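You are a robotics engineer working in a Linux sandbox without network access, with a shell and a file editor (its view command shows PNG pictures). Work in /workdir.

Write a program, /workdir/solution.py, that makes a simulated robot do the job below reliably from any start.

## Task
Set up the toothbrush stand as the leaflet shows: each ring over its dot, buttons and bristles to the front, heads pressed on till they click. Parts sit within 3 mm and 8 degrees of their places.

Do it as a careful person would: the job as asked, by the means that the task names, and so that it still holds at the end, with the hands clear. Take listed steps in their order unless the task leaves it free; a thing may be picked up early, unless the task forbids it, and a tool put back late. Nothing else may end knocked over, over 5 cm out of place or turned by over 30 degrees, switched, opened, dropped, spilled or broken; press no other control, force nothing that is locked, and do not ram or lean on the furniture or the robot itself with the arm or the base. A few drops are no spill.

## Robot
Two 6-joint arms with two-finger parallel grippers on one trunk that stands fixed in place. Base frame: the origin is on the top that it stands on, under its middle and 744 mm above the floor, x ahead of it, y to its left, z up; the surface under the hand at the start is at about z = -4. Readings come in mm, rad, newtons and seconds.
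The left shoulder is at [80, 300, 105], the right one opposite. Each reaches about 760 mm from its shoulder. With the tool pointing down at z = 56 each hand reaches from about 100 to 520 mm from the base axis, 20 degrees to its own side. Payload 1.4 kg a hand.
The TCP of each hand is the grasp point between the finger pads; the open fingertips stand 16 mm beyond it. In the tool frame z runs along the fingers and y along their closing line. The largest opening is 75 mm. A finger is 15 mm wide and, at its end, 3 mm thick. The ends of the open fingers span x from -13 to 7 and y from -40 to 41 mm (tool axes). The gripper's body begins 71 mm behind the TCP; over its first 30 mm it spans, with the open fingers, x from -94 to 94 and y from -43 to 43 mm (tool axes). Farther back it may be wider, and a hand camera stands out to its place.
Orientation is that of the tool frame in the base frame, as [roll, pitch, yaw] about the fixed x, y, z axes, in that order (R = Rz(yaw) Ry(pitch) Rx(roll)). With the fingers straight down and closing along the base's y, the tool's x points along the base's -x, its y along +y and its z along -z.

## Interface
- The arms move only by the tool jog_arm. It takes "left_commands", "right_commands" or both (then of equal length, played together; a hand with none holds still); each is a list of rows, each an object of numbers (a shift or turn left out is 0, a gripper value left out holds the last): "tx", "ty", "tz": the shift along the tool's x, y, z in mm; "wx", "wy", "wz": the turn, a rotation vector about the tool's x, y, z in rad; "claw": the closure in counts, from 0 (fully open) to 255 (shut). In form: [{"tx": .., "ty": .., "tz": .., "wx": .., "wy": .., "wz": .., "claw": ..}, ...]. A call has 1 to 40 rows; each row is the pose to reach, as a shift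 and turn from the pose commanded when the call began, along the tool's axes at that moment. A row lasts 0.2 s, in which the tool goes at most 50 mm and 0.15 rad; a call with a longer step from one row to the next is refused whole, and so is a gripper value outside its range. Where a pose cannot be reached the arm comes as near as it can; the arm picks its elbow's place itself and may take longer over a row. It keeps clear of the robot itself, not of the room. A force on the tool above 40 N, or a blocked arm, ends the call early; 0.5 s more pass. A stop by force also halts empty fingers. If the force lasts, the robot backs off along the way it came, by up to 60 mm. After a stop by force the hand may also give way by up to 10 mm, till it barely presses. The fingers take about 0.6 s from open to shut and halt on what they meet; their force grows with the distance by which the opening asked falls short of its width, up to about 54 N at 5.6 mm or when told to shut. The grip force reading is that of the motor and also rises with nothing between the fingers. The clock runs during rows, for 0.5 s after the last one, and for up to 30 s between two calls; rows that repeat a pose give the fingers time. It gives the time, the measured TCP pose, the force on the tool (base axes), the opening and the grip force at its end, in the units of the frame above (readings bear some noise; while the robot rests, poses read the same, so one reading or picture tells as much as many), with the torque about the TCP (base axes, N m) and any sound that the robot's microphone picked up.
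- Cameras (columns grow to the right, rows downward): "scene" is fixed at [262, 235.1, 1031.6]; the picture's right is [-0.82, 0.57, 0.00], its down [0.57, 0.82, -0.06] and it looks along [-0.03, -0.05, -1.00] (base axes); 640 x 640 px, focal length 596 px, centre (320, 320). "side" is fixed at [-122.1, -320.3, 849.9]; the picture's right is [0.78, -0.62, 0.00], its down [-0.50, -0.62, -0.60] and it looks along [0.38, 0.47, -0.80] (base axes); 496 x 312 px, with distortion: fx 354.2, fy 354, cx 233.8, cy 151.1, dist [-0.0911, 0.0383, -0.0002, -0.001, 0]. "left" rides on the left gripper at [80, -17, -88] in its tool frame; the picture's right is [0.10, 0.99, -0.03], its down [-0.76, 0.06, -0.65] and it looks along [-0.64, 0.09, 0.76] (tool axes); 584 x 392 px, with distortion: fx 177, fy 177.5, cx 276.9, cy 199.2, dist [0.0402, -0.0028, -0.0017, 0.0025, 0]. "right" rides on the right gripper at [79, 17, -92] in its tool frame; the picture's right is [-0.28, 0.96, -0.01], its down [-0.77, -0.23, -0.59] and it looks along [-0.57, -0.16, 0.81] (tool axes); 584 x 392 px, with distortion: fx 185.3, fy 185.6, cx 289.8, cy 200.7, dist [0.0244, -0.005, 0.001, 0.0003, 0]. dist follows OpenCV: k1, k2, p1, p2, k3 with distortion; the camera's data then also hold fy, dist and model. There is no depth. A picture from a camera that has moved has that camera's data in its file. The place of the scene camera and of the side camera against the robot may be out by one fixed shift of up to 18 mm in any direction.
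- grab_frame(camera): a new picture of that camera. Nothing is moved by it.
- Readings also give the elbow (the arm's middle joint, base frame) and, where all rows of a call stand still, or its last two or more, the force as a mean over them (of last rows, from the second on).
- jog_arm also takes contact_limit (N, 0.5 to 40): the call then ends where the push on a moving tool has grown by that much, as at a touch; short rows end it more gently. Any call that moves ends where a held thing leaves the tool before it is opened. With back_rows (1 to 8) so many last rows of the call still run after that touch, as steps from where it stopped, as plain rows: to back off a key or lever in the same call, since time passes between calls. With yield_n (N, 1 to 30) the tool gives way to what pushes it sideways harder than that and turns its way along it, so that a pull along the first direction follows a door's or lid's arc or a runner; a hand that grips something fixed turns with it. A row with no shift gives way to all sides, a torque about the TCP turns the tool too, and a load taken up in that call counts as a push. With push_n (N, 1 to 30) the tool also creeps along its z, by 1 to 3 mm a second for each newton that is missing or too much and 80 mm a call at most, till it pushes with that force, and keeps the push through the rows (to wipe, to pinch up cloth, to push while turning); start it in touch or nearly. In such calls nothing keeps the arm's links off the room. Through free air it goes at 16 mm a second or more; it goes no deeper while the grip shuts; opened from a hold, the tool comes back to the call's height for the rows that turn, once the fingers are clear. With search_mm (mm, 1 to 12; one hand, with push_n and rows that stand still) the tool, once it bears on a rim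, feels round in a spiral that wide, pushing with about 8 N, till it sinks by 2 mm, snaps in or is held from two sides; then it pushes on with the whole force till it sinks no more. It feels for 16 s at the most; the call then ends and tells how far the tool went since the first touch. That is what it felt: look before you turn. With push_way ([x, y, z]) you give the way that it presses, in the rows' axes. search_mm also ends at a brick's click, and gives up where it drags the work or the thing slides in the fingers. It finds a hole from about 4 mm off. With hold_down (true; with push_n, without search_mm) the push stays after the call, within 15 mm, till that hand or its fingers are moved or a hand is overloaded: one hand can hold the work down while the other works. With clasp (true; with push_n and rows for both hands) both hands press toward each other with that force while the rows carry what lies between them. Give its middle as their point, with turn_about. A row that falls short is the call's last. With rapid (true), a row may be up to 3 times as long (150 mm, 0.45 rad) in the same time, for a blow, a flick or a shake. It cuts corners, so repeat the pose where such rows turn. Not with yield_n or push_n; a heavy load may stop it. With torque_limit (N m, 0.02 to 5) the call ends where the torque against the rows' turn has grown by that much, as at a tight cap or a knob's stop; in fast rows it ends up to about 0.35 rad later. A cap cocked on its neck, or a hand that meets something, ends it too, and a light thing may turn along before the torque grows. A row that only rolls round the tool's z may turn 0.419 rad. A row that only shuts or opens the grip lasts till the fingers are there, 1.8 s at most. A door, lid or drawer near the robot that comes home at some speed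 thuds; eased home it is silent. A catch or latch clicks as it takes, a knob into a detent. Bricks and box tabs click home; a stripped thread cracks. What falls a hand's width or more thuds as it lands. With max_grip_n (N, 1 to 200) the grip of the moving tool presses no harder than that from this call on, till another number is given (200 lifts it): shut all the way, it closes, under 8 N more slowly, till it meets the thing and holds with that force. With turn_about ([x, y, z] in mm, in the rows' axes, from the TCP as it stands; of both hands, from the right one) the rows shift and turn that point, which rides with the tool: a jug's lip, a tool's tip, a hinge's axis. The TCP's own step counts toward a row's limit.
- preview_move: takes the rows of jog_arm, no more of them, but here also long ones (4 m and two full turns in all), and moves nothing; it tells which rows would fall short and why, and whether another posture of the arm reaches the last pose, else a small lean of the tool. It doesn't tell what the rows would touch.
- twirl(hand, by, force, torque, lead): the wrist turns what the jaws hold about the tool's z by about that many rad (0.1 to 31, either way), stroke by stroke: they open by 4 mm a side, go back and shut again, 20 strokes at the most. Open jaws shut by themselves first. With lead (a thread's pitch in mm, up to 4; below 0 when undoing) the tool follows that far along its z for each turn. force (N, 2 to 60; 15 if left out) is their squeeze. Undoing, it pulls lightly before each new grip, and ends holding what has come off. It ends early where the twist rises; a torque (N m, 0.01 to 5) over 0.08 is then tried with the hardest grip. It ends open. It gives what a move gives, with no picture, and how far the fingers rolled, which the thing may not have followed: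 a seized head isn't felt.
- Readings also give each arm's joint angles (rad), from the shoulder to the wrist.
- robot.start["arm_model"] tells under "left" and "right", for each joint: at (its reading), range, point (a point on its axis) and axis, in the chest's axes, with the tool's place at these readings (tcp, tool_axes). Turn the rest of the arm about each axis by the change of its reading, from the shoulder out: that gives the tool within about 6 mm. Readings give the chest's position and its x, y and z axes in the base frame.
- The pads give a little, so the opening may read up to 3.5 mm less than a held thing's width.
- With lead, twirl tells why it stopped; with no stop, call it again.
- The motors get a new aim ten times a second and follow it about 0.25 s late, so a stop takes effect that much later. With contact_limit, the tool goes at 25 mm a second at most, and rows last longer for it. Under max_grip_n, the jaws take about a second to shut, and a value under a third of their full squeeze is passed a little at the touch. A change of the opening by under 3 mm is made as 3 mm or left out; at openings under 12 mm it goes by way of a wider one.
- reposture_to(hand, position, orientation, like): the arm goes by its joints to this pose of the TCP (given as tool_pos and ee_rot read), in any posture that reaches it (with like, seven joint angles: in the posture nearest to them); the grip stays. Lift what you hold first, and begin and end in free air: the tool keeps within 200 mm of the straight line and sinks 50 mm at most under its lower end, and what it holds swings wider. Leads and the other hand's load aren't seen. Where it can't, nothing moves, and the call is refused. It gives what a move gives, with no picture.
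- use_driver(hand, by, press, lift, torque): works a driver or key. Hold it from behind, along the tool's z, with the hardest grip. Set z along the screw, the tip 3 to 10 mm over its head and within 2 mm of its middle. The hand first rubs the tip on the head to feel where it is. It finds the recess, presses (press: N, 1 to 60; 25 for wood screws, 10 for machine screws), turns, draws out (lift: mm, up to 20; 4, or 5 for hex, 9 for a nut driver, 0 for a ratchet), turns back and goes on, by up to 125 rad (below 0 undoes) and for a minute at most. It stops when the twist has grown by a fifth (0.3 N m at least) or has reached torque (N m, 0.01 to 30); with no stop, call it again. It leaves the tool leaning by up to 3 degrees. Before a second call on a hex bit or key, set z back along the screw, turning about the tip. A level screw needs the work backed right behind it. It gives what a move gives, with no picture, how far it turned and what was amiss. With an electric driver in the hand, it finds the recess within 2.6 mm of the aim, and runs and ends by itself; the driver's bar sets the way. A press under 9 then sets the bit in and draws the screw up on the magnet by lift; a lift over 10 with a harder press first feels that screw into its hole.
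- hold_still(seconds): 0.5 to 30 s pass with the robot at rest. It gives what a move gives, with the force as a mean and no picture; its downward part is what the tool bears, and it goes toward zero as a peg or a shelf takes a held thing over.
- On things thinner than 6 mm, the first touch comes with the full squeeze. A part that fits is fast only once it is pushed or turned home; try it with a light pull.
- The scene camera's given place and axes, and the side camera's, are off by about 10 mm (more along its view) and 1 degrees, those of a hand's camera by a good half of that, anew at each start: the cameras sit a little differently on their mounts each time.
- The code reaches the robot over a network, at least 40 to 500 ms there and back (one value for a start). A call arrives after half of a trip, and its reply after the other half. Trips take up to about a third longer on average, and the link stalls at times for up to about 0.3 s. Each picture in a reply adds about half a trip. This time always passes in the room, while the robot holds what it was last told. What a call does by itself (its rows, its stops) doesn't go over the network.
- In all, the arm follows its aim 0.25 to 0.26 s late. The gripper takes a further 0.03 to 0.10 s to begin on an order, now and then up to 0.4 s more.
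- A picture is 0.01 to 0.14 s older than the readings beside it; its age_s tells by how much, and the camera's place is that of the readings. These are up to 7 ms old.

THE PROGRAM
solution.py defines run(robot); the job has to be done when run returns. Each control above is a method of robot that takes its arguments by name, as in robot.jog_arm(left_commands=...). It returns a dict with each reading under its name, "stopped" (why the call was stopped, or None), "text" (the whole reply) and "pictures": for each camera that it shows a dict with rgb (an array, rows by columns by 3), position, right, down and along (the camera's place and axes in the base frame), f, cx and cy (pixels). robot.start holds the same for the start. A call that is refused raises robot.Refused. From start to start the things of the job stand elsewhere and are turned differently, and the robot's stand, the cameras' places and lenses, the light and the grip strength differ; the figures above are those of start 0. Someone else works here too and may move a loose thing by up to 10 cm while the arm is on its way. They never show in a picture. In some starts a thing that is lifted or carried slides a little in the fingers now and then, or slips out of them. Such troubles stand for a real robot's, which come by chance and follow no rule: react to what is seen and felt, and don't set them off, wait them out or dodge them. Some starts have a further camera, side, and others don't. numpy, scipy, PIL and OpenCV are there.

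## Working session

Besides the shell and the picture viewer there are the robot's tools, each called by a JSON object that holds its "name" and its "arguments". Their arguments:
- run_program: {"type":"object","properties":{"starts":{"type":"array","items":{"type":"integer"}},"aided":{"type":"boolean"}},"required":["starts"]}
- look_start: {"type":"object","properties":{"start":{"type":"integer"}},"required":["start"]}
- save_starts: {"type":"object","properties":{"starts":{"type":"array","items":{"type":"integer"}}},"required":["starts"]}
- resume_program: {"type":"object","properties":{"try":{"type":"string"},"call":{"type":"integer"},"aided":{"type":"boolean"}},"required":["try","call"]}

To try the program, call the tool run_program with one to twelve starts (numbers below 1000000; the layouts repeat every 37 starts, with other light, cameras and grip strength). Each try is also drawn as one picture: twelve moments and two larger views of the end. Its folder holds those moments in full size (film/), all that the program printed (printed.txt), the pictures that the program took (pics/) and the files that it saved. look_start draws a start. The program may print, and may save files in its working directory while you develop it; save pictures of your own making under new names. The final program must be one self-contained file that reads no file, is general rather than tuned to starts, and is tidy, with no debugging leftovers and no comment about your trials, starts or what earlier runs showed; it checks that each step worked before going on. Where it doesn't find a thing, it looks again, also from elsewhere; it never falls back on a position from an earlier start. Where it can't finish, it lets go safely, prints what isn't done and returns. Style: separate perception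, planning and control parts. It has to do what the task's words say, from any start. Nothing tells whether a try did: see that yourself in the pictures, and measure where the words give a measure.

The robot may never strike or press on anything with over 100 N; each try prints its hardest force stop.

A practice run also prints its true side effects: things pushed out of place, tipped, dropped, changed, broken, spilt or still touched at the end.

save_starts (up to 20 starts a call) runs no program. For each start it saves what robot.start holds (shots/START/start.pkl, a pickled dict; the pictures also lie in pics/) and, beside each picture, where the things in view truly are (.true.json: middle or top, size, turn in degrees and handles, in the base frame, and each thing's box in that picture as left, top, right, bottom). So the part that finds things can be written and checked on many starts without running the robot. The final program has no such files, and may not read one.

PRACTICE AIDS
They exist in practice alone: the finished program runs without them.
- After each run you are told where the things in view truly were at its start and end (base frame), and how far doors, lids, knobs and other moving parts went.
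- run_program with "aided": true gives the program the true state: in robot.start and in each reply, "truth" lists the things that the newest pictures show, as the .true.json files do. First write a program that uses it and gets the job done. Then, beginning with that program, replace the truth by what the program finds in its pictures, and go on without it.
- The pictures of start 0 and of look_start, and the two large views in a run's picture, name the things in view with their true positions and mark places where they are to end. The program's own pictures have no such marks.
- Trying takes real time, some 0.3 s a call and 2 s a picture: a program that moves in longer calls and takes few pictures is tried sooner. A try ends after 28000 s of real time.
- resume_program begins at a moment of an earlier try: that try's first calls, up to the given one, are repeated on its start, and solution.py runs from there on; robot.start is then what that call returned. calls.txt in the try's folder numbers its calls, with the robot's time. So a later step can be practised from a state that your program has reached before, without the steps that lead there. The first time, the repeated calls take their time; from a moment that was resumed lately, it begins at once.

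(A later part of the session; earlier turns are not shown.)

View /workdir/pics/a.png

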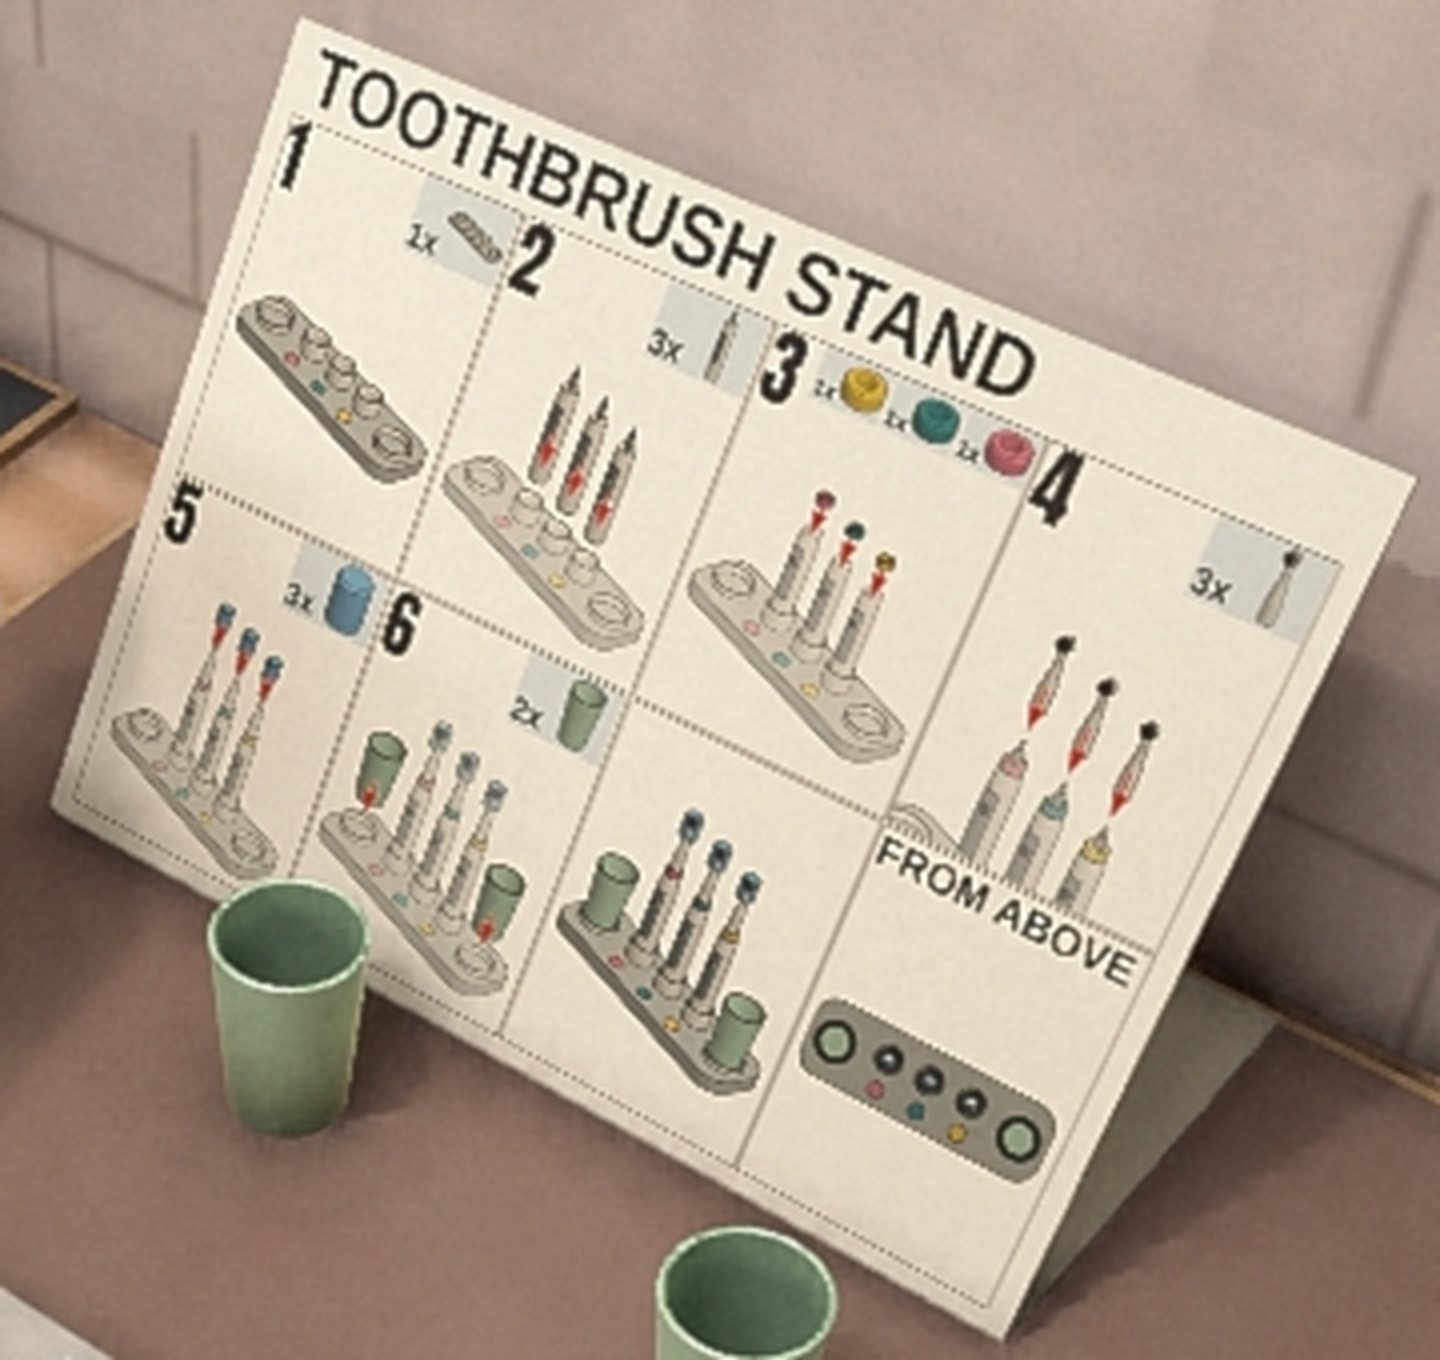

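View /workdir/pics/b.png

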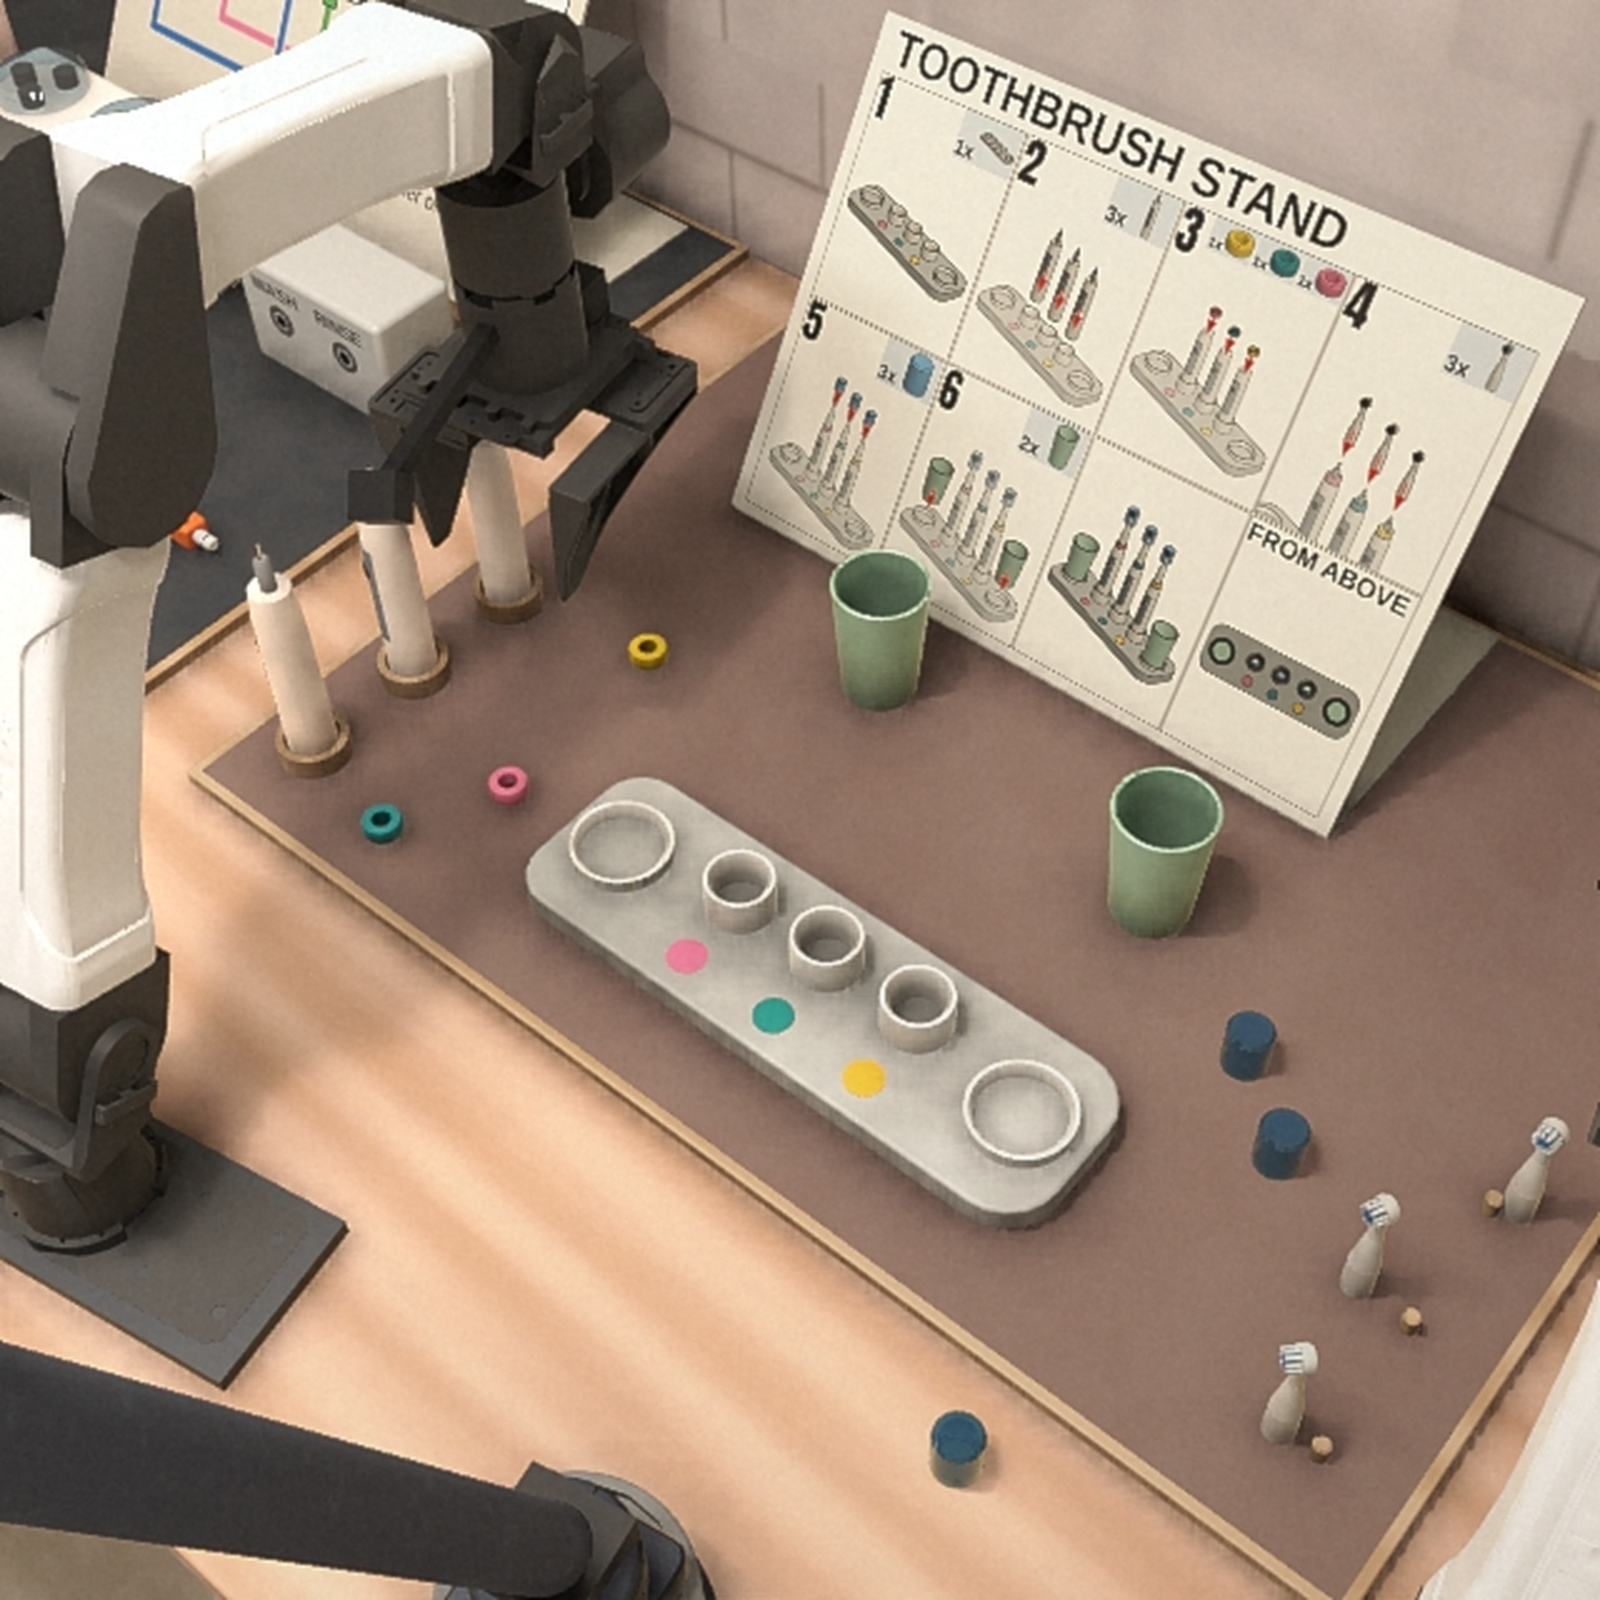

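View /workdir/pics/m0.png

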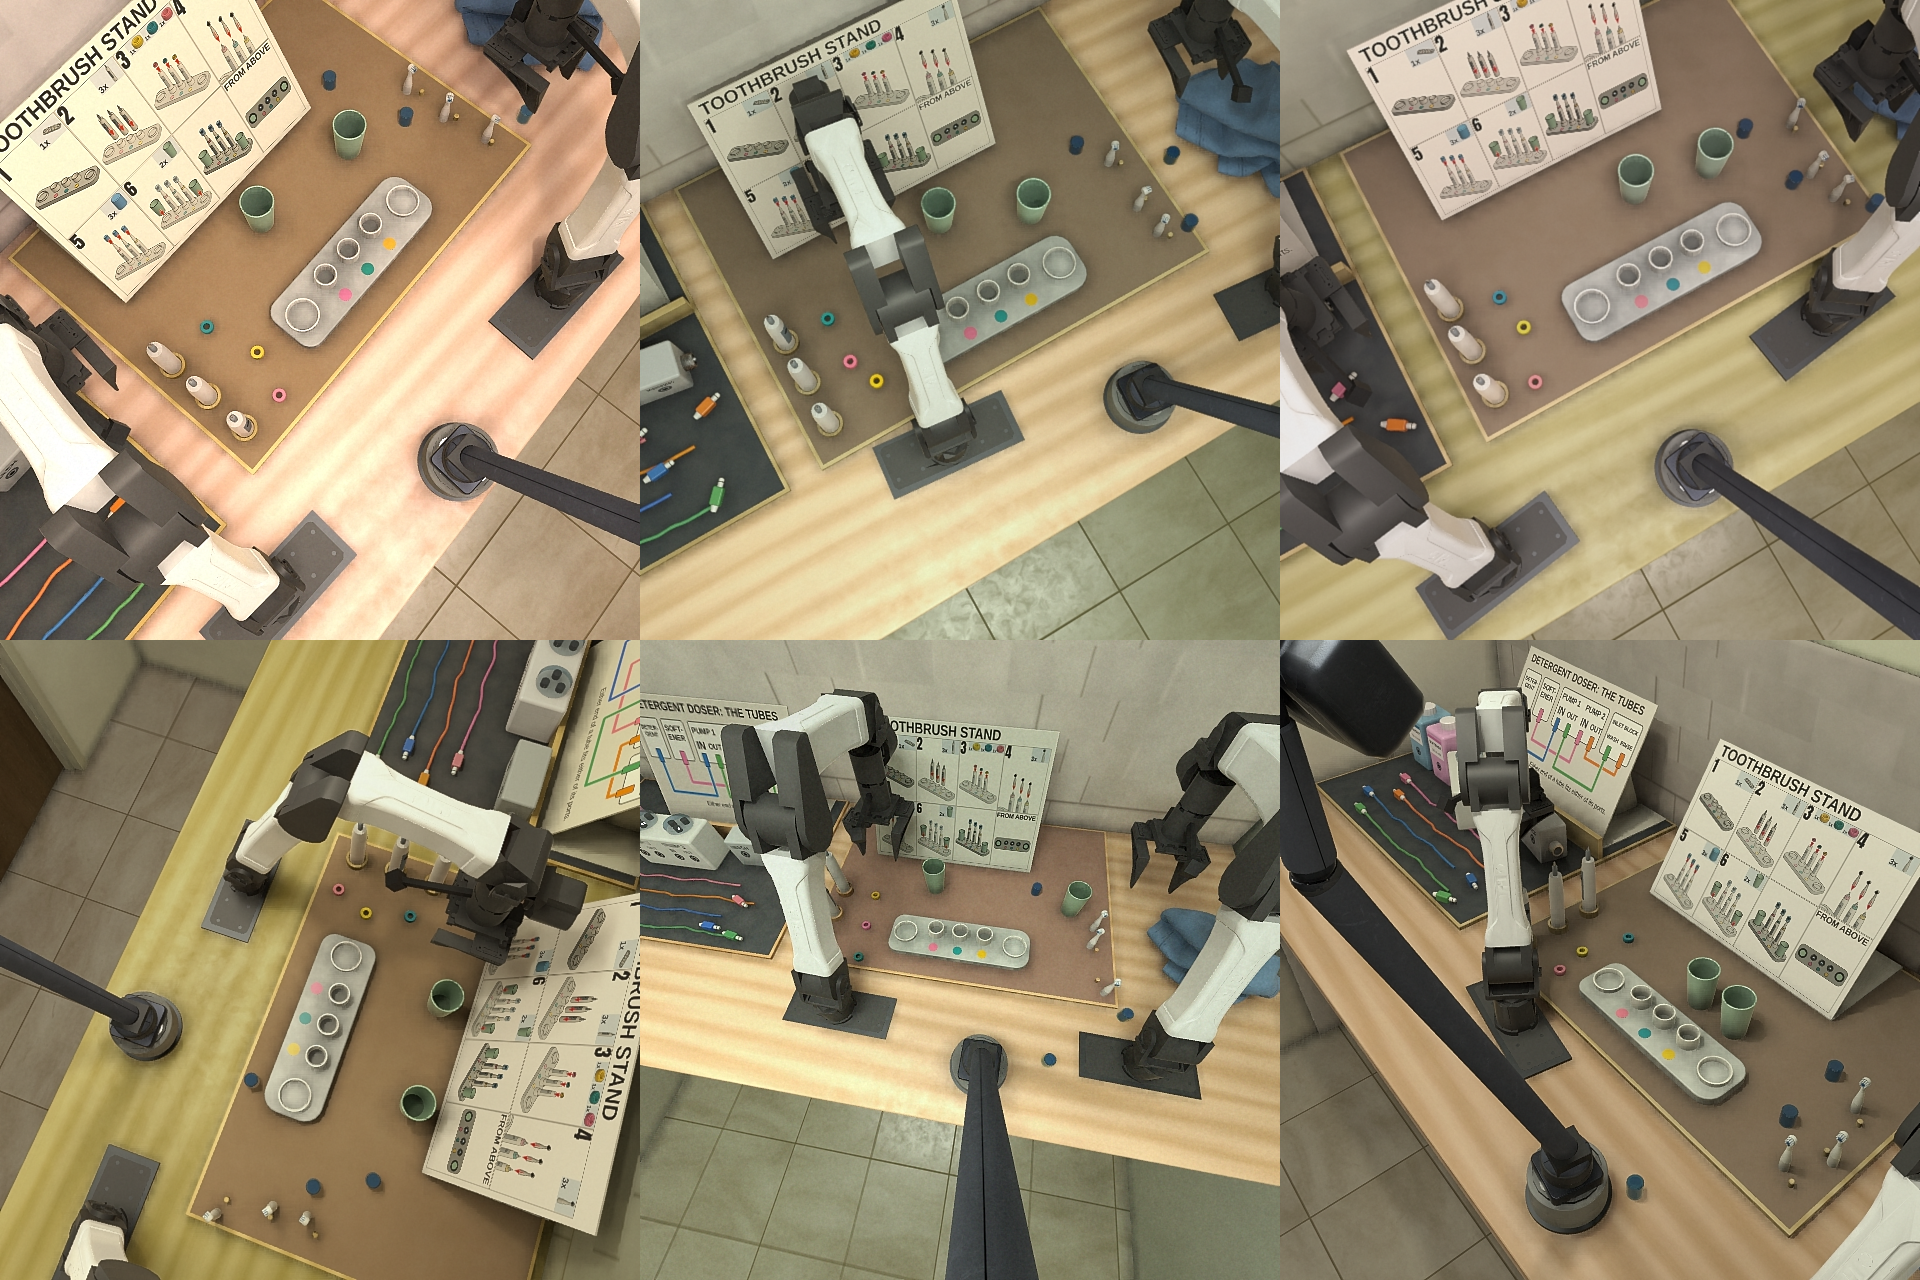

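View /workdir/pics/m1.png

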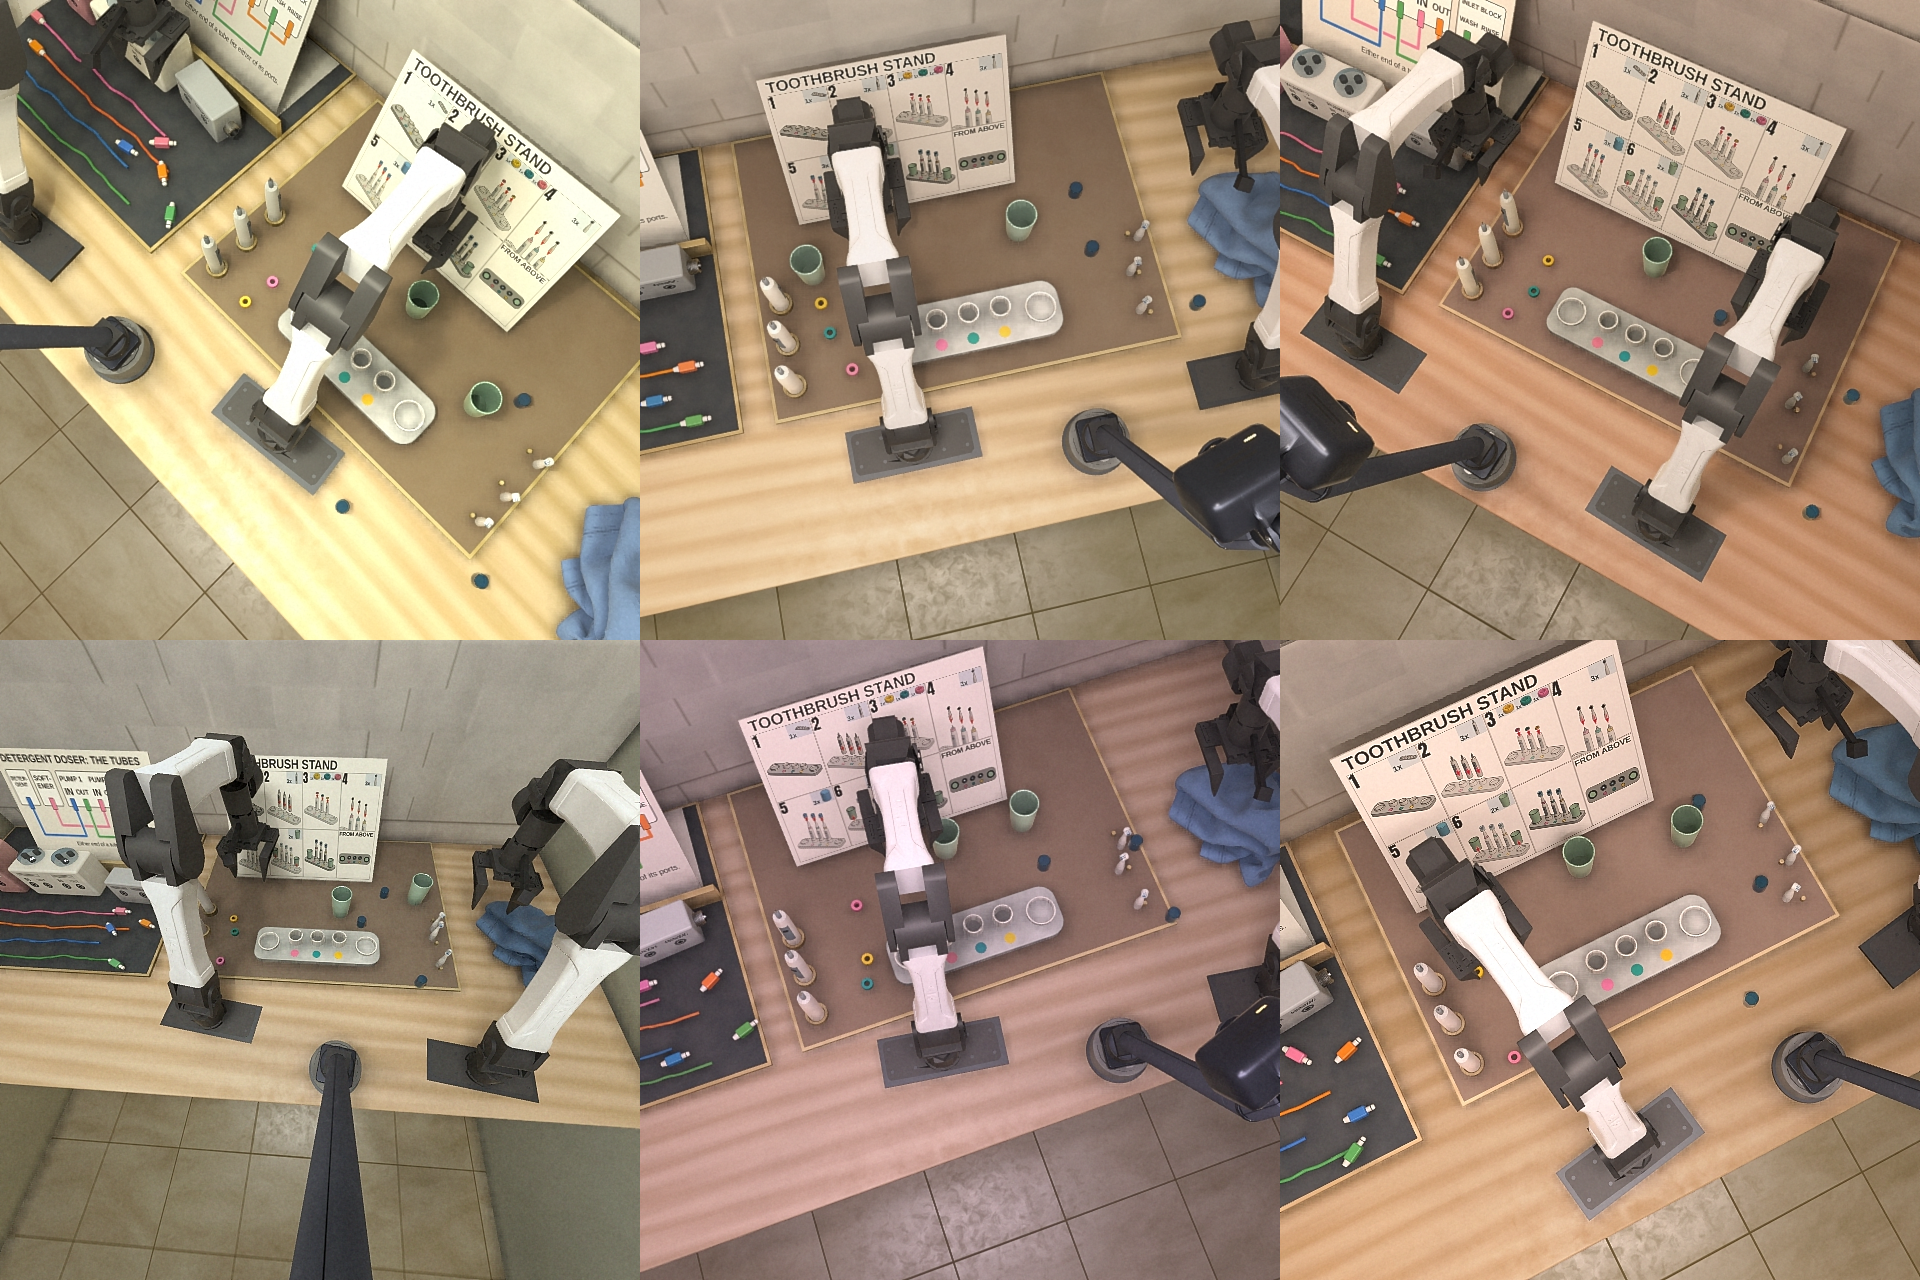

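{"name": "save_starts", "arguments": {"starts": [20,21,22,23,24,25,26,27,28,29,30,31,32,33,34,35,36,47,37,40]}}

```text
shots/20: start.pkl, pics/000_scene.true.json, pics/000_right.true.json, pics/000_left.true.json, pics/000_side.true.json
shots/21: start.pkl, pics/000_scene.true.json, pics/000_right.true.json, pics/000_left.true.json, pics/000_side.true.json
shots/22: start.pkl, pics/000_scene.true.json, pics/000_right.true.json, pics/000_left.true.json, pics/000_side.true.json
shots/23: start.pkl, pics/000_scene.true.json, pics/000_right.true.json, pics/000_left.true.json, pics/000_side.true.json
shots/24: start.pkl, pics/000_scene.true.json, pics/000_right.true.json, pics/000_left.true.json, pics/000_side.true.json
shots/25: start.pkl, pics/000_scene.true.json, pics/000_right.true.json, pics/000_left.true.json, pics/000_side.true.json
shots/26: start.pkl, pics/000_scene.true.json, pics/000_right.true.json, pics/000_left.true.json, pics/000_side.true.json
shots/27: start.pkl, pics/000_scene.true.json, pics/000_right.true.json, pics/000_left.true.json, pics/000_side.true.json
shots/28: start.pkl, pics/000_scene.true.json, pics/000_right.true.json, pics/000_left.true.json, pics/000_side.true.json
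shots/29: start.pkl, pics/000_scene.true.json, pics/000_right.true.json, pics/000_left.true.json, pics/000_side.true.json
shots/30: start.pkl, pics/000_scene.true.json, pics/000_right.true.json, pics/000_left.true.json, pics/000_side.true.json
shots/31: start.pkl, pics/000_scene.true.json, pics/000_right.true.json, pics/000_left.true.json, pics/000_side.true.json
shots/32: start.pkl, pics/000_scene.true.json, pics/000_right.true.json, pics/000_left.true.json, pics/000_side.true.json
shots/33: start.pkl, pics/000_scene.true.json, pics/000_right.true.json, pics/000_left.true.json, pics/000_side.true.json
shots/34: start.pkl, pics/000_scene.true.json, pics/000_right.true.json, pics/000_left.true.json, pics/000_side.true.json
shots/35: start.pkl, pics/000_scene.true.json, pics/000_right.true.json, pics/000_left.true.json, pics/000_side.true.json
shots/36: start.pkl, pics/000_scene.true.json, pics/000_right.true.json, pics/000_left.true.json, pics/000_side.true.json
shots/47: start.pkl, pics/000_scene.true.json, pics/000_right.true.json, pics/000_left.true.json, pics/000_side.true.json
shots/37: start.pkl, pics/000_scene.true.json, pics/000_right.true.json, pics/000_left.true.json, pics/000_side.true.json
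shots/40: start.pkl, pics/000_scene.true.json, pics/000_right.true.json, pics/000_left.true.json, pics/000_side.true.json
```

```bash
cd /workdir; mkdir -p dev; cat > dev/common.py <<'E'
import json,pickle,glob,os,numpy as np
def starts(): return sorted(int(os.path.basename(p)) for p in glob.glob('/workdir/shots/*') if os.path.exists(p+'/start.pkl'))
def load(i): return pickle.load(open(f'/workdir/shots/{i}/start.pkl','rb'))
def truth(i):
    out={}
    for f in glob.glob(f'/workdir/shots/{i}/pics/*.true.json'):
        for t in json.load(open(f))['things']:
            out[(t['name'],tuple(t['centre']))]=t
    return list(out.values())
E
cd dev; python -c "
from common import *
from collections import Counter
for i in starts():
    T=truth(i); s=load(i)
    b=[t for t in T if 'work board' in t['name'] and 'tooth' in t['name']][0]
    print(i,'board',b['centre'],b['yaw'],b['size'],b['foot_top_z'],'L',s['left_tool_pos'],'R',s['right_tool_pos'],list(s['pictures']))
    for n in ['handle','ring','head','cover','cup']:
        print('    ',n,[(*map(int,t['centre']),int(t['yaw']))+((t['tilt'],'TILT') if t['tilt'] else ()) for t in T if t['name'].endswith(n)], set(tuple(t['size']) for t in T if t['name'].endswith(n)))
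print(Counter(t['name'] for i in starts() for t in truth(i)))
" > /tmp/o.txt; grep board /tmp/o.txt | cut -c1-200; grep TILT /tmp/o.txt; head -30 /tmp/o.txt; cat /tmp/o.txt | grep -o '{.*}' | sort | uniq -c
```

```text
0 board [446.0, 77.0, 8.0] -97.0 [720.0, 540.0, 23.0] [-4.0, 19.0] L [397.7, 293.7, 114.0] R [398.1, -294.2, 121.4] ['scene', 'right', 'left', 'side']
1 board [412.0, 232.0, 6.0] -76.0 [693.0, 520.0, 22.0] [-5.0, 17.0] L [398.0, 293.6, 111.6] R [397.5, -293.9, 123.1] ['scene', 'right', 'left', 'side']
0 board [446.0, 77.0, 8.0] -97.0 [720.0, 540.0, 23.0] [-4.0, 19.0] L [397.7, 293.7, 114.0] R [398.1, -294.2, 121.4] ['scene', 'right', 'left', 'side']
     handle [(272, 417, 82, -67), (347, 407, 82, 136), (421, 398, 82, -140)] {(27.0, 27.0, 154.0)}
     ring [(331, 289, 10, 130), (409, 319, 10, 122), (255, 346, 10, 53)] {(22.0, 21.0, 9.0)}
     head [(211, -206, 42, -93), (265, -234, 42, -170), (355, -205, 42, -164)] {(16.0, 17.0, 74.0)}
     cover [(227, -256, 19, -1), (120, 17, 10, 54), (430, -11, 19, -177)] {(24.0, 24.0, 28.0)}
     cup [(422, 142, 44, -120), (438, -122, 44, -122)] {(54.0, 54.0, 78.0)}
1 board [412.0, 232.0, 6.0] -76.0 [693.0, 520.0, 22.0] [-5.0, 17.0] L [398.0, 293.6, 111.6] R [397.5, -293.9, 123.1] ['scene', 'right', 'left', 'side']
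     handle [(136, 474, 78, 79), (206, 492, 78, -111), (276, 510, 78, 144)] {(26.0, 26.0, 148.0)}
     ring [(232, 404, 8, 146), (150, 363, 8, 141), (298, 402, 8, -159)] {(21.0, 20.0, 9.0)}
     head [(277, -100, 39, -120), (364, -77, 39, -99), (429, -63, 39, -61)] {(15.0, 17.0, 71.0)}
     cover [(126, -64, 8, -10), (245, -196, 8, -86), (465, 46, 17, 176)] {(23.0, 23.0, 27.0)}
     cup [(393, 217, 41, -118), (416, 148, 41, 122)] {(52.0, 52.0, 75.0)}
      1 {(15.0, 17.0, 71.0)}
      1 {(16.0, 17.0, 74.0)}
      1 {(21.0, 20.0, 9.0)}
      1 {(22.0, 21.0, 9.0)}
      1 {(23.0, 23.0, 27.0)}
      1 {(24.0, 24.0, 28.0)}
      1 {(26.0, 26.0, 148.0)}
      1 {(27.0, 27.0, 154.0)}
      1 {(52.0, 52.0, 75.0)}
      1 {(54.0, 54.0, 78.0)}Traceback (most recent call last):
  File "<string>", line 6, in <module>
    b=[t for t in T if 'work board' in t['name'] and 'tooth' in t['name']][0]
      ~~~~~~~~~~~~~~~~~~~~~~~~~~~~~~~~~~~~~~~~~~~~~~~~~~~~~~~~~~~~~~~~~~~~^^^
IndexError: list index out of range
```

```bash
cd /workdir/dev; python -c "
from common import *
from collections import Counter
print(Counter(t['name'] for i in starts() for t in truth(i)))
for i in starts():
    T=truth(i); s=load(i)
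    b=[t for t in T if 'work board' in t['name'] and 'tooth' in t['name']]
    b=b[0] if b else None
    hs=[t for t in T if t['name'].endswith('handle')]
    print(i,'B',b and (b['centre'],b['yaw'],b['foot_top_z']),'hh',hs and hs[0]['size'][2],'L',[int(v) for v in s['left_tool_pos']],'R',[int(v) for v in s['right_tool_pos']],len(s['pictures']))
    print('   ',' '.join(n+':'+' '.join('%d,%d'%tuple(t['centre'][:2])+('T%d'%t['tilt'] if t['tilt'] else '') for t in T if t['name'].endswith(n)) for n in ['handle','ring','head','cover','cup']))
"
```

```text
Counter({'toothbrush handle': 117, 'brush cover': 117, 'brush head': 117, 'mint rinsing cup': 78, 'pink ring': 39, 'teal ring': 39, 'yellow ring': 39, 'blue pyjama shorts': 21, 'orange coupling': 15, 'toothbrush work board': 13, 'inlet block': 9, 'toothbrush stand': 5, 'green coupling': 5, 'pink coupling': 5, 'toothbrush leaflet': 3, 'dosing pump': 1, 'blue coupling': 1})
0 B ([446.0, 77.0, 8.0], -97.0, [-4.0, 19.0]) hh 154.0 L [397, 293, 114] R [398, -294, 121] 4
    handle:272,417 347,407 421,398 ring:331,289 409,319 255,346 head:211,-206 265,-234 355,-205 cover:227,-256 120,17 430,-11 cup:422,142 438,-122
1 B ([412.0, 232.0, 6.0], -76.0, [-5.0, 17.0]) hh 148.0 L [398, 293, 111] R [397, -293, 123] 4
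    handle:136,474 206,492 276,510 ring:232,404 150,363 298,402 head:277,-100 364,-77 429,-63 cover:126,-64 245,-196 465,46 cup:393,217 416,148
2 B None hh 147.0 L [397, 294, 114] R [397, -295, 122] 4
    handle:315,372 386,359 456,346 ring:341,267 290,309 456,255 head:210,-201 286,-207 354,-256 cover:138,-93 328,-155 369,-123 cup:498,136 431,-50
3 B None hh 152.0 L [397, 294, 114] R [398, -294, 121] 4
    handle:333,419 406,405 479,392 ring:456,266 323,343 363,315 head:234,-204 318,-203 375,-228 cover:127,36 373,-145 415,-102 cup:202,328T86 431,-2
4 B ([420.0, 29.0, 10.0], -99.0, [0.0, 21.0]) hh 142.0 L [387, 219, 124] R [397, -293, 121] 4
    handle:269,348 338,337 406,326 ring:311,244 266,244 416,235 head:179,-204 262,-225 316,-220 cover:-6,-128 118,-29 337,-186 cup:369,-6 435,-179
5 B None hh 149.0 L [185, 628, 120] R [397, -294, 121] 4
    handle:327,415 399,403 470,390 ring:364,318 437,344 303,336 head:237,-182 284,-181 386,-201 cover:63,-142 319,-149 470,-179 cup:503,269 397,-29
6 B None hh 144.0 L [397, 294, 113] R [259, -476, 121] 4
    handle:249,176 319,180 389,185 ring:247,108 396,110 314,86 head:298,-413 372,-394 448,-392 cover:415,-349 282,-490 550,-313 cup:459,-66 447,-249
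7 B None hh 152.0 L [396, 293, 114] R [398, -294, 121] 4
    handle:159,451 233,458 306,465 ring:237,386 316,392 192,361 head:230,-152 285,-146 375,-138 cover:221,-205 343,-240 422,-100 cup:396,163 349,21
8 B None hh 151.0 L [398, 295, 121] R [233, -499, 121] 4
    handle:254,168 327,158 400,149 ring:234,110 373,79 312,77 head:194,-439 246,-435 333,-466 cover:147,-477 253,-401 368,-397 cup:390,-190 354,-312
9 B ([428.0, 91.0, 4.0], -91.0, [-7.0, 15.0]) hh 146.0 L [397, 293, 113] R [398, -294, 121] 4
    handle:231,392 301,391 372,390 ring:219,328 350,321 277,302 head:211,-226 287,-191 340,-186 cover:337,-142 194,-26 419,-105 cup:440,189 444,21
11 B None hh 149.0 L [396, 294, 106] R [398, -294, 120] 4
    handle:204,387 276,389 349,390 ring:259,306 177,297 346,311 head:188,-236 298,-207 346,-215 cover:32,-129 149,-276 431,-76 cup:401,171 391,-160
12 B None hh 145.0 L [186, 630, 105] R [398, -294, 121] 4
    handle:145,451 214,464 284,476 ring:166,359 307,374 220,381 head:255,-107 314,-133 398,-86 cover:306,-55 74,-40 413,-27 cup:331,189 341,114
13 B ([387.0, -353.0, 1.0], -97.0, [-10.0, 12.0]) hh 147.0 L [398, 293, 113] R [398, -294, 121] 4
    handle:218,-30 289,-39 360,-47 ring:258,-124 357,-148 200,-111 head:147,-643 204,-654 280,-666 cover:31,-455 75,-692 351,-588 cup:379,-354 300,-532
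14 B ([408.0, 165.0, 8.0], -90.0, [-3.0, 19.0]) hh 152.0 L [397, 293, 114] R [397, -293, 121] 4
    handle:194,475 268,475 342,476 ring:203,375 274,402 329,408 head:205,-132 275,-134 337,-164 cover:329,-76 197,-234 444,-75 cup:387,414 394,42
15 B None hh 147.0 L [397, 293, 113] R [398, -294, 121] 4
    handle:240,185 311,189 383,193 ring:236,106 295,90 360,101 head:257,-433 345,-397 418,-393 cover:201,-506 413,-480 421,-220 cup:450,-72 458,-277
16 B ([442.0, 116.0, 11.0], -82.0, [-1.0, 22.0]) hh 150.0 L [398, 293, 113] R [398, -294, 121] 4
    handle:194,392 266,402 339,411 ring:192,324 282,319 323,336 head:286,-212 363,-196 392,-199 cover:373,-7 227,-166 487,-59 cup:403,54 488,-147
17 B ([418.0, 225.0, 8.0], -82.0, [-3.0, 19.0]) hh 152.0 L [397, 294, 119] R [398, -294, 121] 4
    handle:164,502 237,513 311,523 ring:352,402 202,407 247,400 head:251,-100 326,-82 373,-100 cover:219,-154 370,-125 363,51 cup:432,222 459,71
18 B None hh 144.0 L [397, 293, 114] R [398, -294, 121] 4
    handle:310,416 379,404 448,393 ring:280,357 379,300 426,328 head:230,-145 278,-187 358,-199 cover:274,-122 135,6 443,-127 cup:473,93 415,-74
19 B None hh 149.0 L [397, 294, 141] R [398, -294, 121] 4
    handle:287,362 358,351 430,341 ring:285,302 425,231 352,285 head:209,-240 280,-231 314,-261 cover:163,-306T90 310,-209 359,-38 cup:470,98 423,-192
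20 B None hh 154.0 L [396, 293, 113] R [397, -294, 121] 4
    handle:227,32 302,38 377,44 ring:252,-61 285,-45 389,-36 head:250,-595 323,-581 427,-569 cover:230,-582 240,-461 420,-353 cup:427,-204 492,-466
21 B None hh 151.0 L [398, 294, 113] R [397, -294, 121] 4
    handle:211,345 284,354 357,364 ring:289,256 231,234 348,280 head:275,-266 356,-238 436,-264 cover:388,-341 295,-333 455,-160 cup:453,88 420,-63
22 B None hh 145.0 L [398, 294, 128] R [396, -294, 122] 4
    handle:297,317 367,308 437,299 ring:298,233 348,232 408,203 head:223,-281 289,-255 366,-271 cover:269,-171 161,-338 431,-160 cup:509,243 382,-46
23 B ([430.0, -271.0, 2.0], -89.0, [-9.0, 13.0]) hh 144.0 L [397, 294, 109] R [399, -294, 126] 4
    handle:222,20 293,22 363,23 ring:240,-74 301,-76 372,-50 head:233,-571 288,-594 380,-576 cover:106,-443 250,-544 405,-355 cup:411,-273 484,-476
24 B None hh 153.0 L [397, 294, 113] R [216, -510, 121] 4
    handle:220,115 294,123 368,131 ring:393,35 297,22 203,38 head:301,-500 340,-512 439,-500 cover:314,-470 255,-536 506,-390 cup:440,-140 448,-411
25 B None hh 153.0 L [189, 622, 117] R [397, -294, 121] 4
    handle:186,455 260,465 334,475 ring:250,377 344,367 186,387 head:280,-158 320,-146 433,-126 cover:211,-88 208,-16 473,-44 cup:383,446 400,43
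26 B ([405.0, 169.0, 5.0], -91.0, [-6.0, 16.0]) hh 147.0 L [398, 293, 114] R [397, -294, 121] 4
    handle:206,474 278,473 349,471 ring:192,365 336,369 283,396 head:199,-105 263,-129 333,-143 cover:234,-162 157,42 426,80 cup:388,131 343,31
27 B None hh 143.0 L [396, 294, 113] R [398, -294, 121] 4
    handle:212,191 281,196 351,201 ring:357,97 275,110 240,109 head:239,-397 315,-407 412,-364 cover:192,-482 275,-356 405,-243 cup:359,18 412,-194
28 B None hh 153.0 L [397, 294, 135] R [398, -293, 120] 4
    handle:265,371 339,363 413,355 ring:401,240 307,284 248,258 head:205,-242 265,-282 353,-259 cover:-5,-107 160,-328 376,-155 cup:393,131 441,-192
29 B None hh 153.0 L [396, 294, 111] R [273, -461, 122] 4
    handle:283,199 357,188 431,178 ring:364,83 437,85 257,133 head:172,-415 269,-408 347,-426 cover:248,-522 208,-401 383,-286 cup:495,97 460,-399
30 B None hh 150.0 L [397, 294, 120] R [396, -293, 114] 4
    handle:279,287 352,280 425,273 ring:322,188 267,174 419,212 head:231,-310 297,-344 377,-319 cover:152,-228T89 139,-148 444,-205 cup:430,-2 425,-119
31 B ([408.0, 189.0, 6.0], -80.0, [-5.0, 17.0]) hh 148.0 L [396, 293, 114] R [396, -294, 121] 4
    handle:150,450 221,463 292,476 ring:228,390 172,372 289,383 head:274,-139 328,-133 386,-127 cover:288,-68 216,-57 389,-86 cup:374,263 470,-5
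32 B None hh 145.0 L [397, 293, 113] R [398, -294, 121] 4
    handle:271,381 341,372 411,363 ring:410,288 239,301 342,269 head:200,-182 272,-202 325,-249 cover:95,-66 86,2 449,-29 cup:424,70 457,-161
33 B None hh 143.0 L [395, 293, 115] R [397, -294, 121] 4
    handle:251,165 321,167 391,170 ring:232,80 392,64 321,104 head:256,-427 342,-406 416,-425 cover:157,-255 323,-500 434,-356 cup:430,-118 430,-261
34 B None hh 145.0 L [397, 294, 113] R [250, -484, 121] 4
    handle:231,148 301,155 371,163 ring:298,70 240,80 396,81 head:309,-446 375,-415 425,-414 cover:397,-328 133,-317 430,-238 cup:412,-36 510,-360
35 B None hh 145.0 L [397, 294, 113] R [271, -463, 122] 4
    handle:294,213 363,196 432,180 ring:359,103 399,84 262,126 head:157,-381 205,-400 290,-417 cover:193,-456 181,-330 324,-183 cup:447,5 366,-355
36 B ([402.0, 243.0, 2.0], -76.0, [-8.0, 13.0]) hh 146.0 L [397, 293, 114] R [398, -293, 121] 4
    handle:133,483 202,500 271,517 ring:164,393 218,440 298,449 head:255,-110 351,-91 387,-59 cover:398,-15 318,28 429,92 cup:414,270 381,156
37 B ([446.0, 77.0, 8.0], -97.0, [-4.0, 19.0]) hh 154.0 L [397, 293, 113] R [397, -294, 121] 4
    handle:272,417 347,407 421,398 ring:331,289 409,319 255,346 head:211,-206 265,-234 355,-205 cover:227,-256 120,17 430,-11 cup:422,142 438,-122
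40 B None hh 152.0 L [397, 294, 114] R [398, -294, 121] 4
    handle:333,419 406,405 479,392 ring:456,266 323,343 363,315 head:234,-204 318,-203 375,-228 cover:127,36 373,-145 415,-102 cup:202,328T86 431,-2
47 B None hh 146.0 L [397, 294, 113] R [397, -294, 121] 4
    handle:324,338 393,321 462,304 ring:298,280 388,265 445,248 head:165,-245 260,-247 301,-279 cover:244,-331 102,-98 440,-145 cup:383,-7 365,-143
```

```bash
cd /workdir/dev; python -c "
from common import *
for i in starts():
    for t in truth(i):
        if t['name'] in('toothbrush stand','toothbrush leaflet') or t.get('tilt',0)>20 and 'coupling' not in t['name']: print(i,t)
for i in starts()[:16]:
    s=load(i)
    print(i,*[(c,p['rgb'].shape[:2],round(p['f']),np.round(p['position']).astype(int).tolist()) for c,p in s['pictures'].items()])
"
cd /workdir; cat > solution.py <<'E'
import os, sys, time, pickle
import numpy as np
def run(robot):
    print(os.getcwd(), os.listdir('.'), sys.version, os.cpu_count())
    print([m for m in dir(robot) if not m.startswith('_')])
    print(robot.start.keys())
    t=time.time()
    r=robot.jog_arm(left_commands=[{"tz":-20},{"tz":-40}])
    print(time.time()-t, {k:(v if k not in('pictures','truth') else list(v)) for k,v in r.items()})
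    t=time.time()
    r=robot.grab_frame(camera='left')
    print(time.time()-t, {k:(v if k not in('pictures',) else list(v)) for k,v in r.items()})
    t=time.time()
    r=robot.preview_move(left_commands=[{"tz":-20},{"tz":-140}])
    print(time.time()-t, r)
    r=robot.hold_still(seconds=0.5)
    print(r['text'])
    t=time.time()
    r=robot.reposture_to(hand='right',position=[350,-294,200],orientation=[3.14159,0.6,3.14159])
    print(time.time()-t, r['text'])
    t=time.time()
    r=robot.grab_frame(camera='scene')
    print(time.time()-t)
E
```

```text
2 {'name': 'toothbrush stand', 'centre': [304.0, 68.0, 19.0], 'size': [309.0, 95.0, 38.0], 'yaw': -100.0, 'tilt': 0, 'foot_top_z': [0.0, 38.0], 'box': [-24, -3, 189, 76]}
3 {'name': 'mint rinsing cup', 'centre': [202.0, 328.0, 23.0], 'size': [53.0, 53.0, 77.0], 'yaw': 125.0, 'tilt': 86, 'foot_top_z': [-10.0, 55.0]}
3 {'name': 'toothbrush stand', 'centre': [321.0, 104.0, 28.0], 'size': [320.0, 99.0, 40.0], 'yaw': -100.0, 'tilt': 0, 'foot_top_z': [8.0, 47.0], 'box': [-36, -14, 261, 114]}
4 {'name': 'toothbrush stand', 'centre': [265.0, 53.0, 26.0], 'size': [300.0, 92.0, 37.0], 'yaw': -99.0, 'tilt': 0, 'foot_top_z': [8.0, 45.0], 'box': [118, -40, 319, 30]}
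7 {'name': 'toothbrush leaflet', 'centre': [560.0, 236.0, 137.0], 'size': [417.0, 191.0, 263.0], 'yaw': -85.0, 'tilt': 0, 'foot_top_z': [6.0, 269.0], 'box': [-36, 163, 450, 410]}
11 {'name': 'toothbrush leaflet', 'centre': [579.0, 148.0, 133.0], 'size': [405.0, 186.0, 256.0], 'yaw': -89.0, 'tilt': 0, 'foot_top_z': [5.0, 261.0], 'box': [-64, 227, 328, 441]}
18 {'name': 'toothbrush stand', 'centre': [304.0, 119.0, 20.0], 'size': [302.0, 93.0, 37.0], 'yaw': -99.0, 'tilt': 0, 'foot_top_z': [2.0, 39.0], 'box': [130, -2, 310, 58]}
19 {'name': 'brush cover', 'centre': [163.0, -306.0, 1.0], 'size': [23.0, 23.0, 27.0], 'yaw': 177.0, 'tilt': 90, 'foot_top_z': [-12.0, 14.0]}
21 {'name': 'toothbrush leaflet', 'centre': [616.0, 145.0, 141.0], 'size': [449.0, 206.0, 283.0], 'yaw': -83.0, 'tilt': 0, 'foot_top_z': [-1.0, 283.0], 'box': [-12, 216, 372, 414]}
30 {'name': 'brush cover', 'centre': [152.0, -228.0, 10.0], 'size': [23.0, 23.0, 27.0], 'yaw': -95.0, 'tilt': 89, 'foot_top_z': [-2.0, 21.0]}
40 {'name': 'mint rinsing cup', 'centre': [202.0, 328.0, 23.0], 'size': [53.0, 53.0, 77.0], 'yaw': 125.0, 'tilt': 86, 'foot_top_z': [-10.0, 55.0]}
40 {'name': 'toothbrush stand', 'centre': [321.0, 104.0, 28.0], 'size': [320.0, 99.0, 40.0], 'yaw': -100.0, 'tilt': 0, 'foot_top_z': [8.0, 47.0], 'box': [-34, -43, 270, 132]}
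0 ('scene', (640, 640), 596, [262, 235, 1032]) ('right', (392, 584), 185, [320, -278, 217]) ('left', (392, 584), 177, [318, 278, 204]) ('side', (312, 496), 354, [-122, -320, 850])
1 ('scene', (640, 640), 472, [38, 274, 1045]) ('right', (392, 584), 205, [322, -282, 216]) ('left', (392, 584), 232, [313, 283, 205]) ('side', (312, 496), 396, [-318, 967, 884])
2 ('scene', (640, 640), 849, [-182, -232, 822]) ('right', (392, 584), 184, [323, -284, 212]) ('left', (392, 584), 223, [315, 283, 210]) ('side', (312, 496), 374, [576, 512, 820])
3 ('scene', (640, 640), 865, [35, 415, 1320]) ('right', (392, 584), 220, [320, -282, 213]) ('left', (392, 584), 206, [319, 285, 205]) ('side', (312, 496), 384, [-264, -280, 746])
4 ('scene', (640, 640), 626, [12, -170, 956]) ('right', (392, 584), 215, [316, -277, 216]) ('left', (392, 584), 238, [310, 209, 217]) ('side', (312, 496), 400, [-146, 776, 312])
5 ('scene', (640, 640), 656, [5, 130, 1041]) ('right', (392, 584), 203, [317, -279, 215]) ('left', (392, 584), 183, [104, 610, 210]) ('side', (312, 496), 392, [233, 914, 694])
6 ('scene', (640, 640), 676, [106, 157, 968]) ('right', (392, 584), 186, [183, -456, 212]) ('left', (392, 584), 225, [319, 279, 207]) ('side', (312, 496), 294, [474, -648, 807])
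7 ('scene', (640, 640), 879, [-120, 366, 1347]) ('right', (392, 584), 194, [318, -283, 218]) ('left', (392, 584), 194, [312, 284, 205]) ('side', (312, 496), 384, [95, 875, 1131])
8 ('scene', (640, 640), 668, [66, 130, 988]) ('right', (392, 584), 196, [158, -486, 212]) ('left', (392, 584), 198, [316, 282, 212]) ('side', (312, 496), 388, [161, 797, 986])
9 ('scene', (640, 640), 626, [322, -81, 1016]) ('right', (392, 584), 215, [320, -284, 212]) ('left', (392, 584), 186, [317, 280, 207]) ('side', (312, 496), 384, [-321, 847, 902])
11 ('scene', (640, 640), 301, [-82, 15, 597]) ('right', (392, 584), 175, [320, -273, 215]) ('left', (392, 584), 211, [318, 281, 202]) ('side', (312, 496), 373, [-420, 863, 807])
12 ('scene', (640, 640), 693, [-169, -415, 795]) ('right', (392, 584), 212, [320, -282, 216]) ('left', (392, 584), 183, [110, 609, 196]) ('side', (312, 496), 384, [321, 832, 793])
13 ('scene', (640, 640), 656, [-25, -421, 1087]) ('right', (392, 584), 219, [322, -282, 212]) ('left', (392, 584), 188, [315, 282, 204]) ('side', (312, 496), 392, [-186, 510, 690])
14 ('scene', (640, 640), 824, [-126, 258, 1370]) ('right', (392, 584), 208, [323, -280, 216]) ('left', (392, 584), 220, [318, 278, 209]) ('side', (312, 496), 404, [354, 858, 633])
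15 ('scene', (640, 640), 803, [-115, -304, 1326]) ('right', (392, 584), 207, [325, -277, 214]) ('left', (392, 584), 227, [322, 280, 205]) ('side', (312, 496), 384, [-246, 378, 682])
16 ('scene', (640, 640), 268, [-82, 16, 597]) ('right', (392, 584), 178, [316, -282, 214]) ('left', (392, 584), 208, [320, 274, 204]) ('side', (312, 496), 377, [-199, 526, 754])
```

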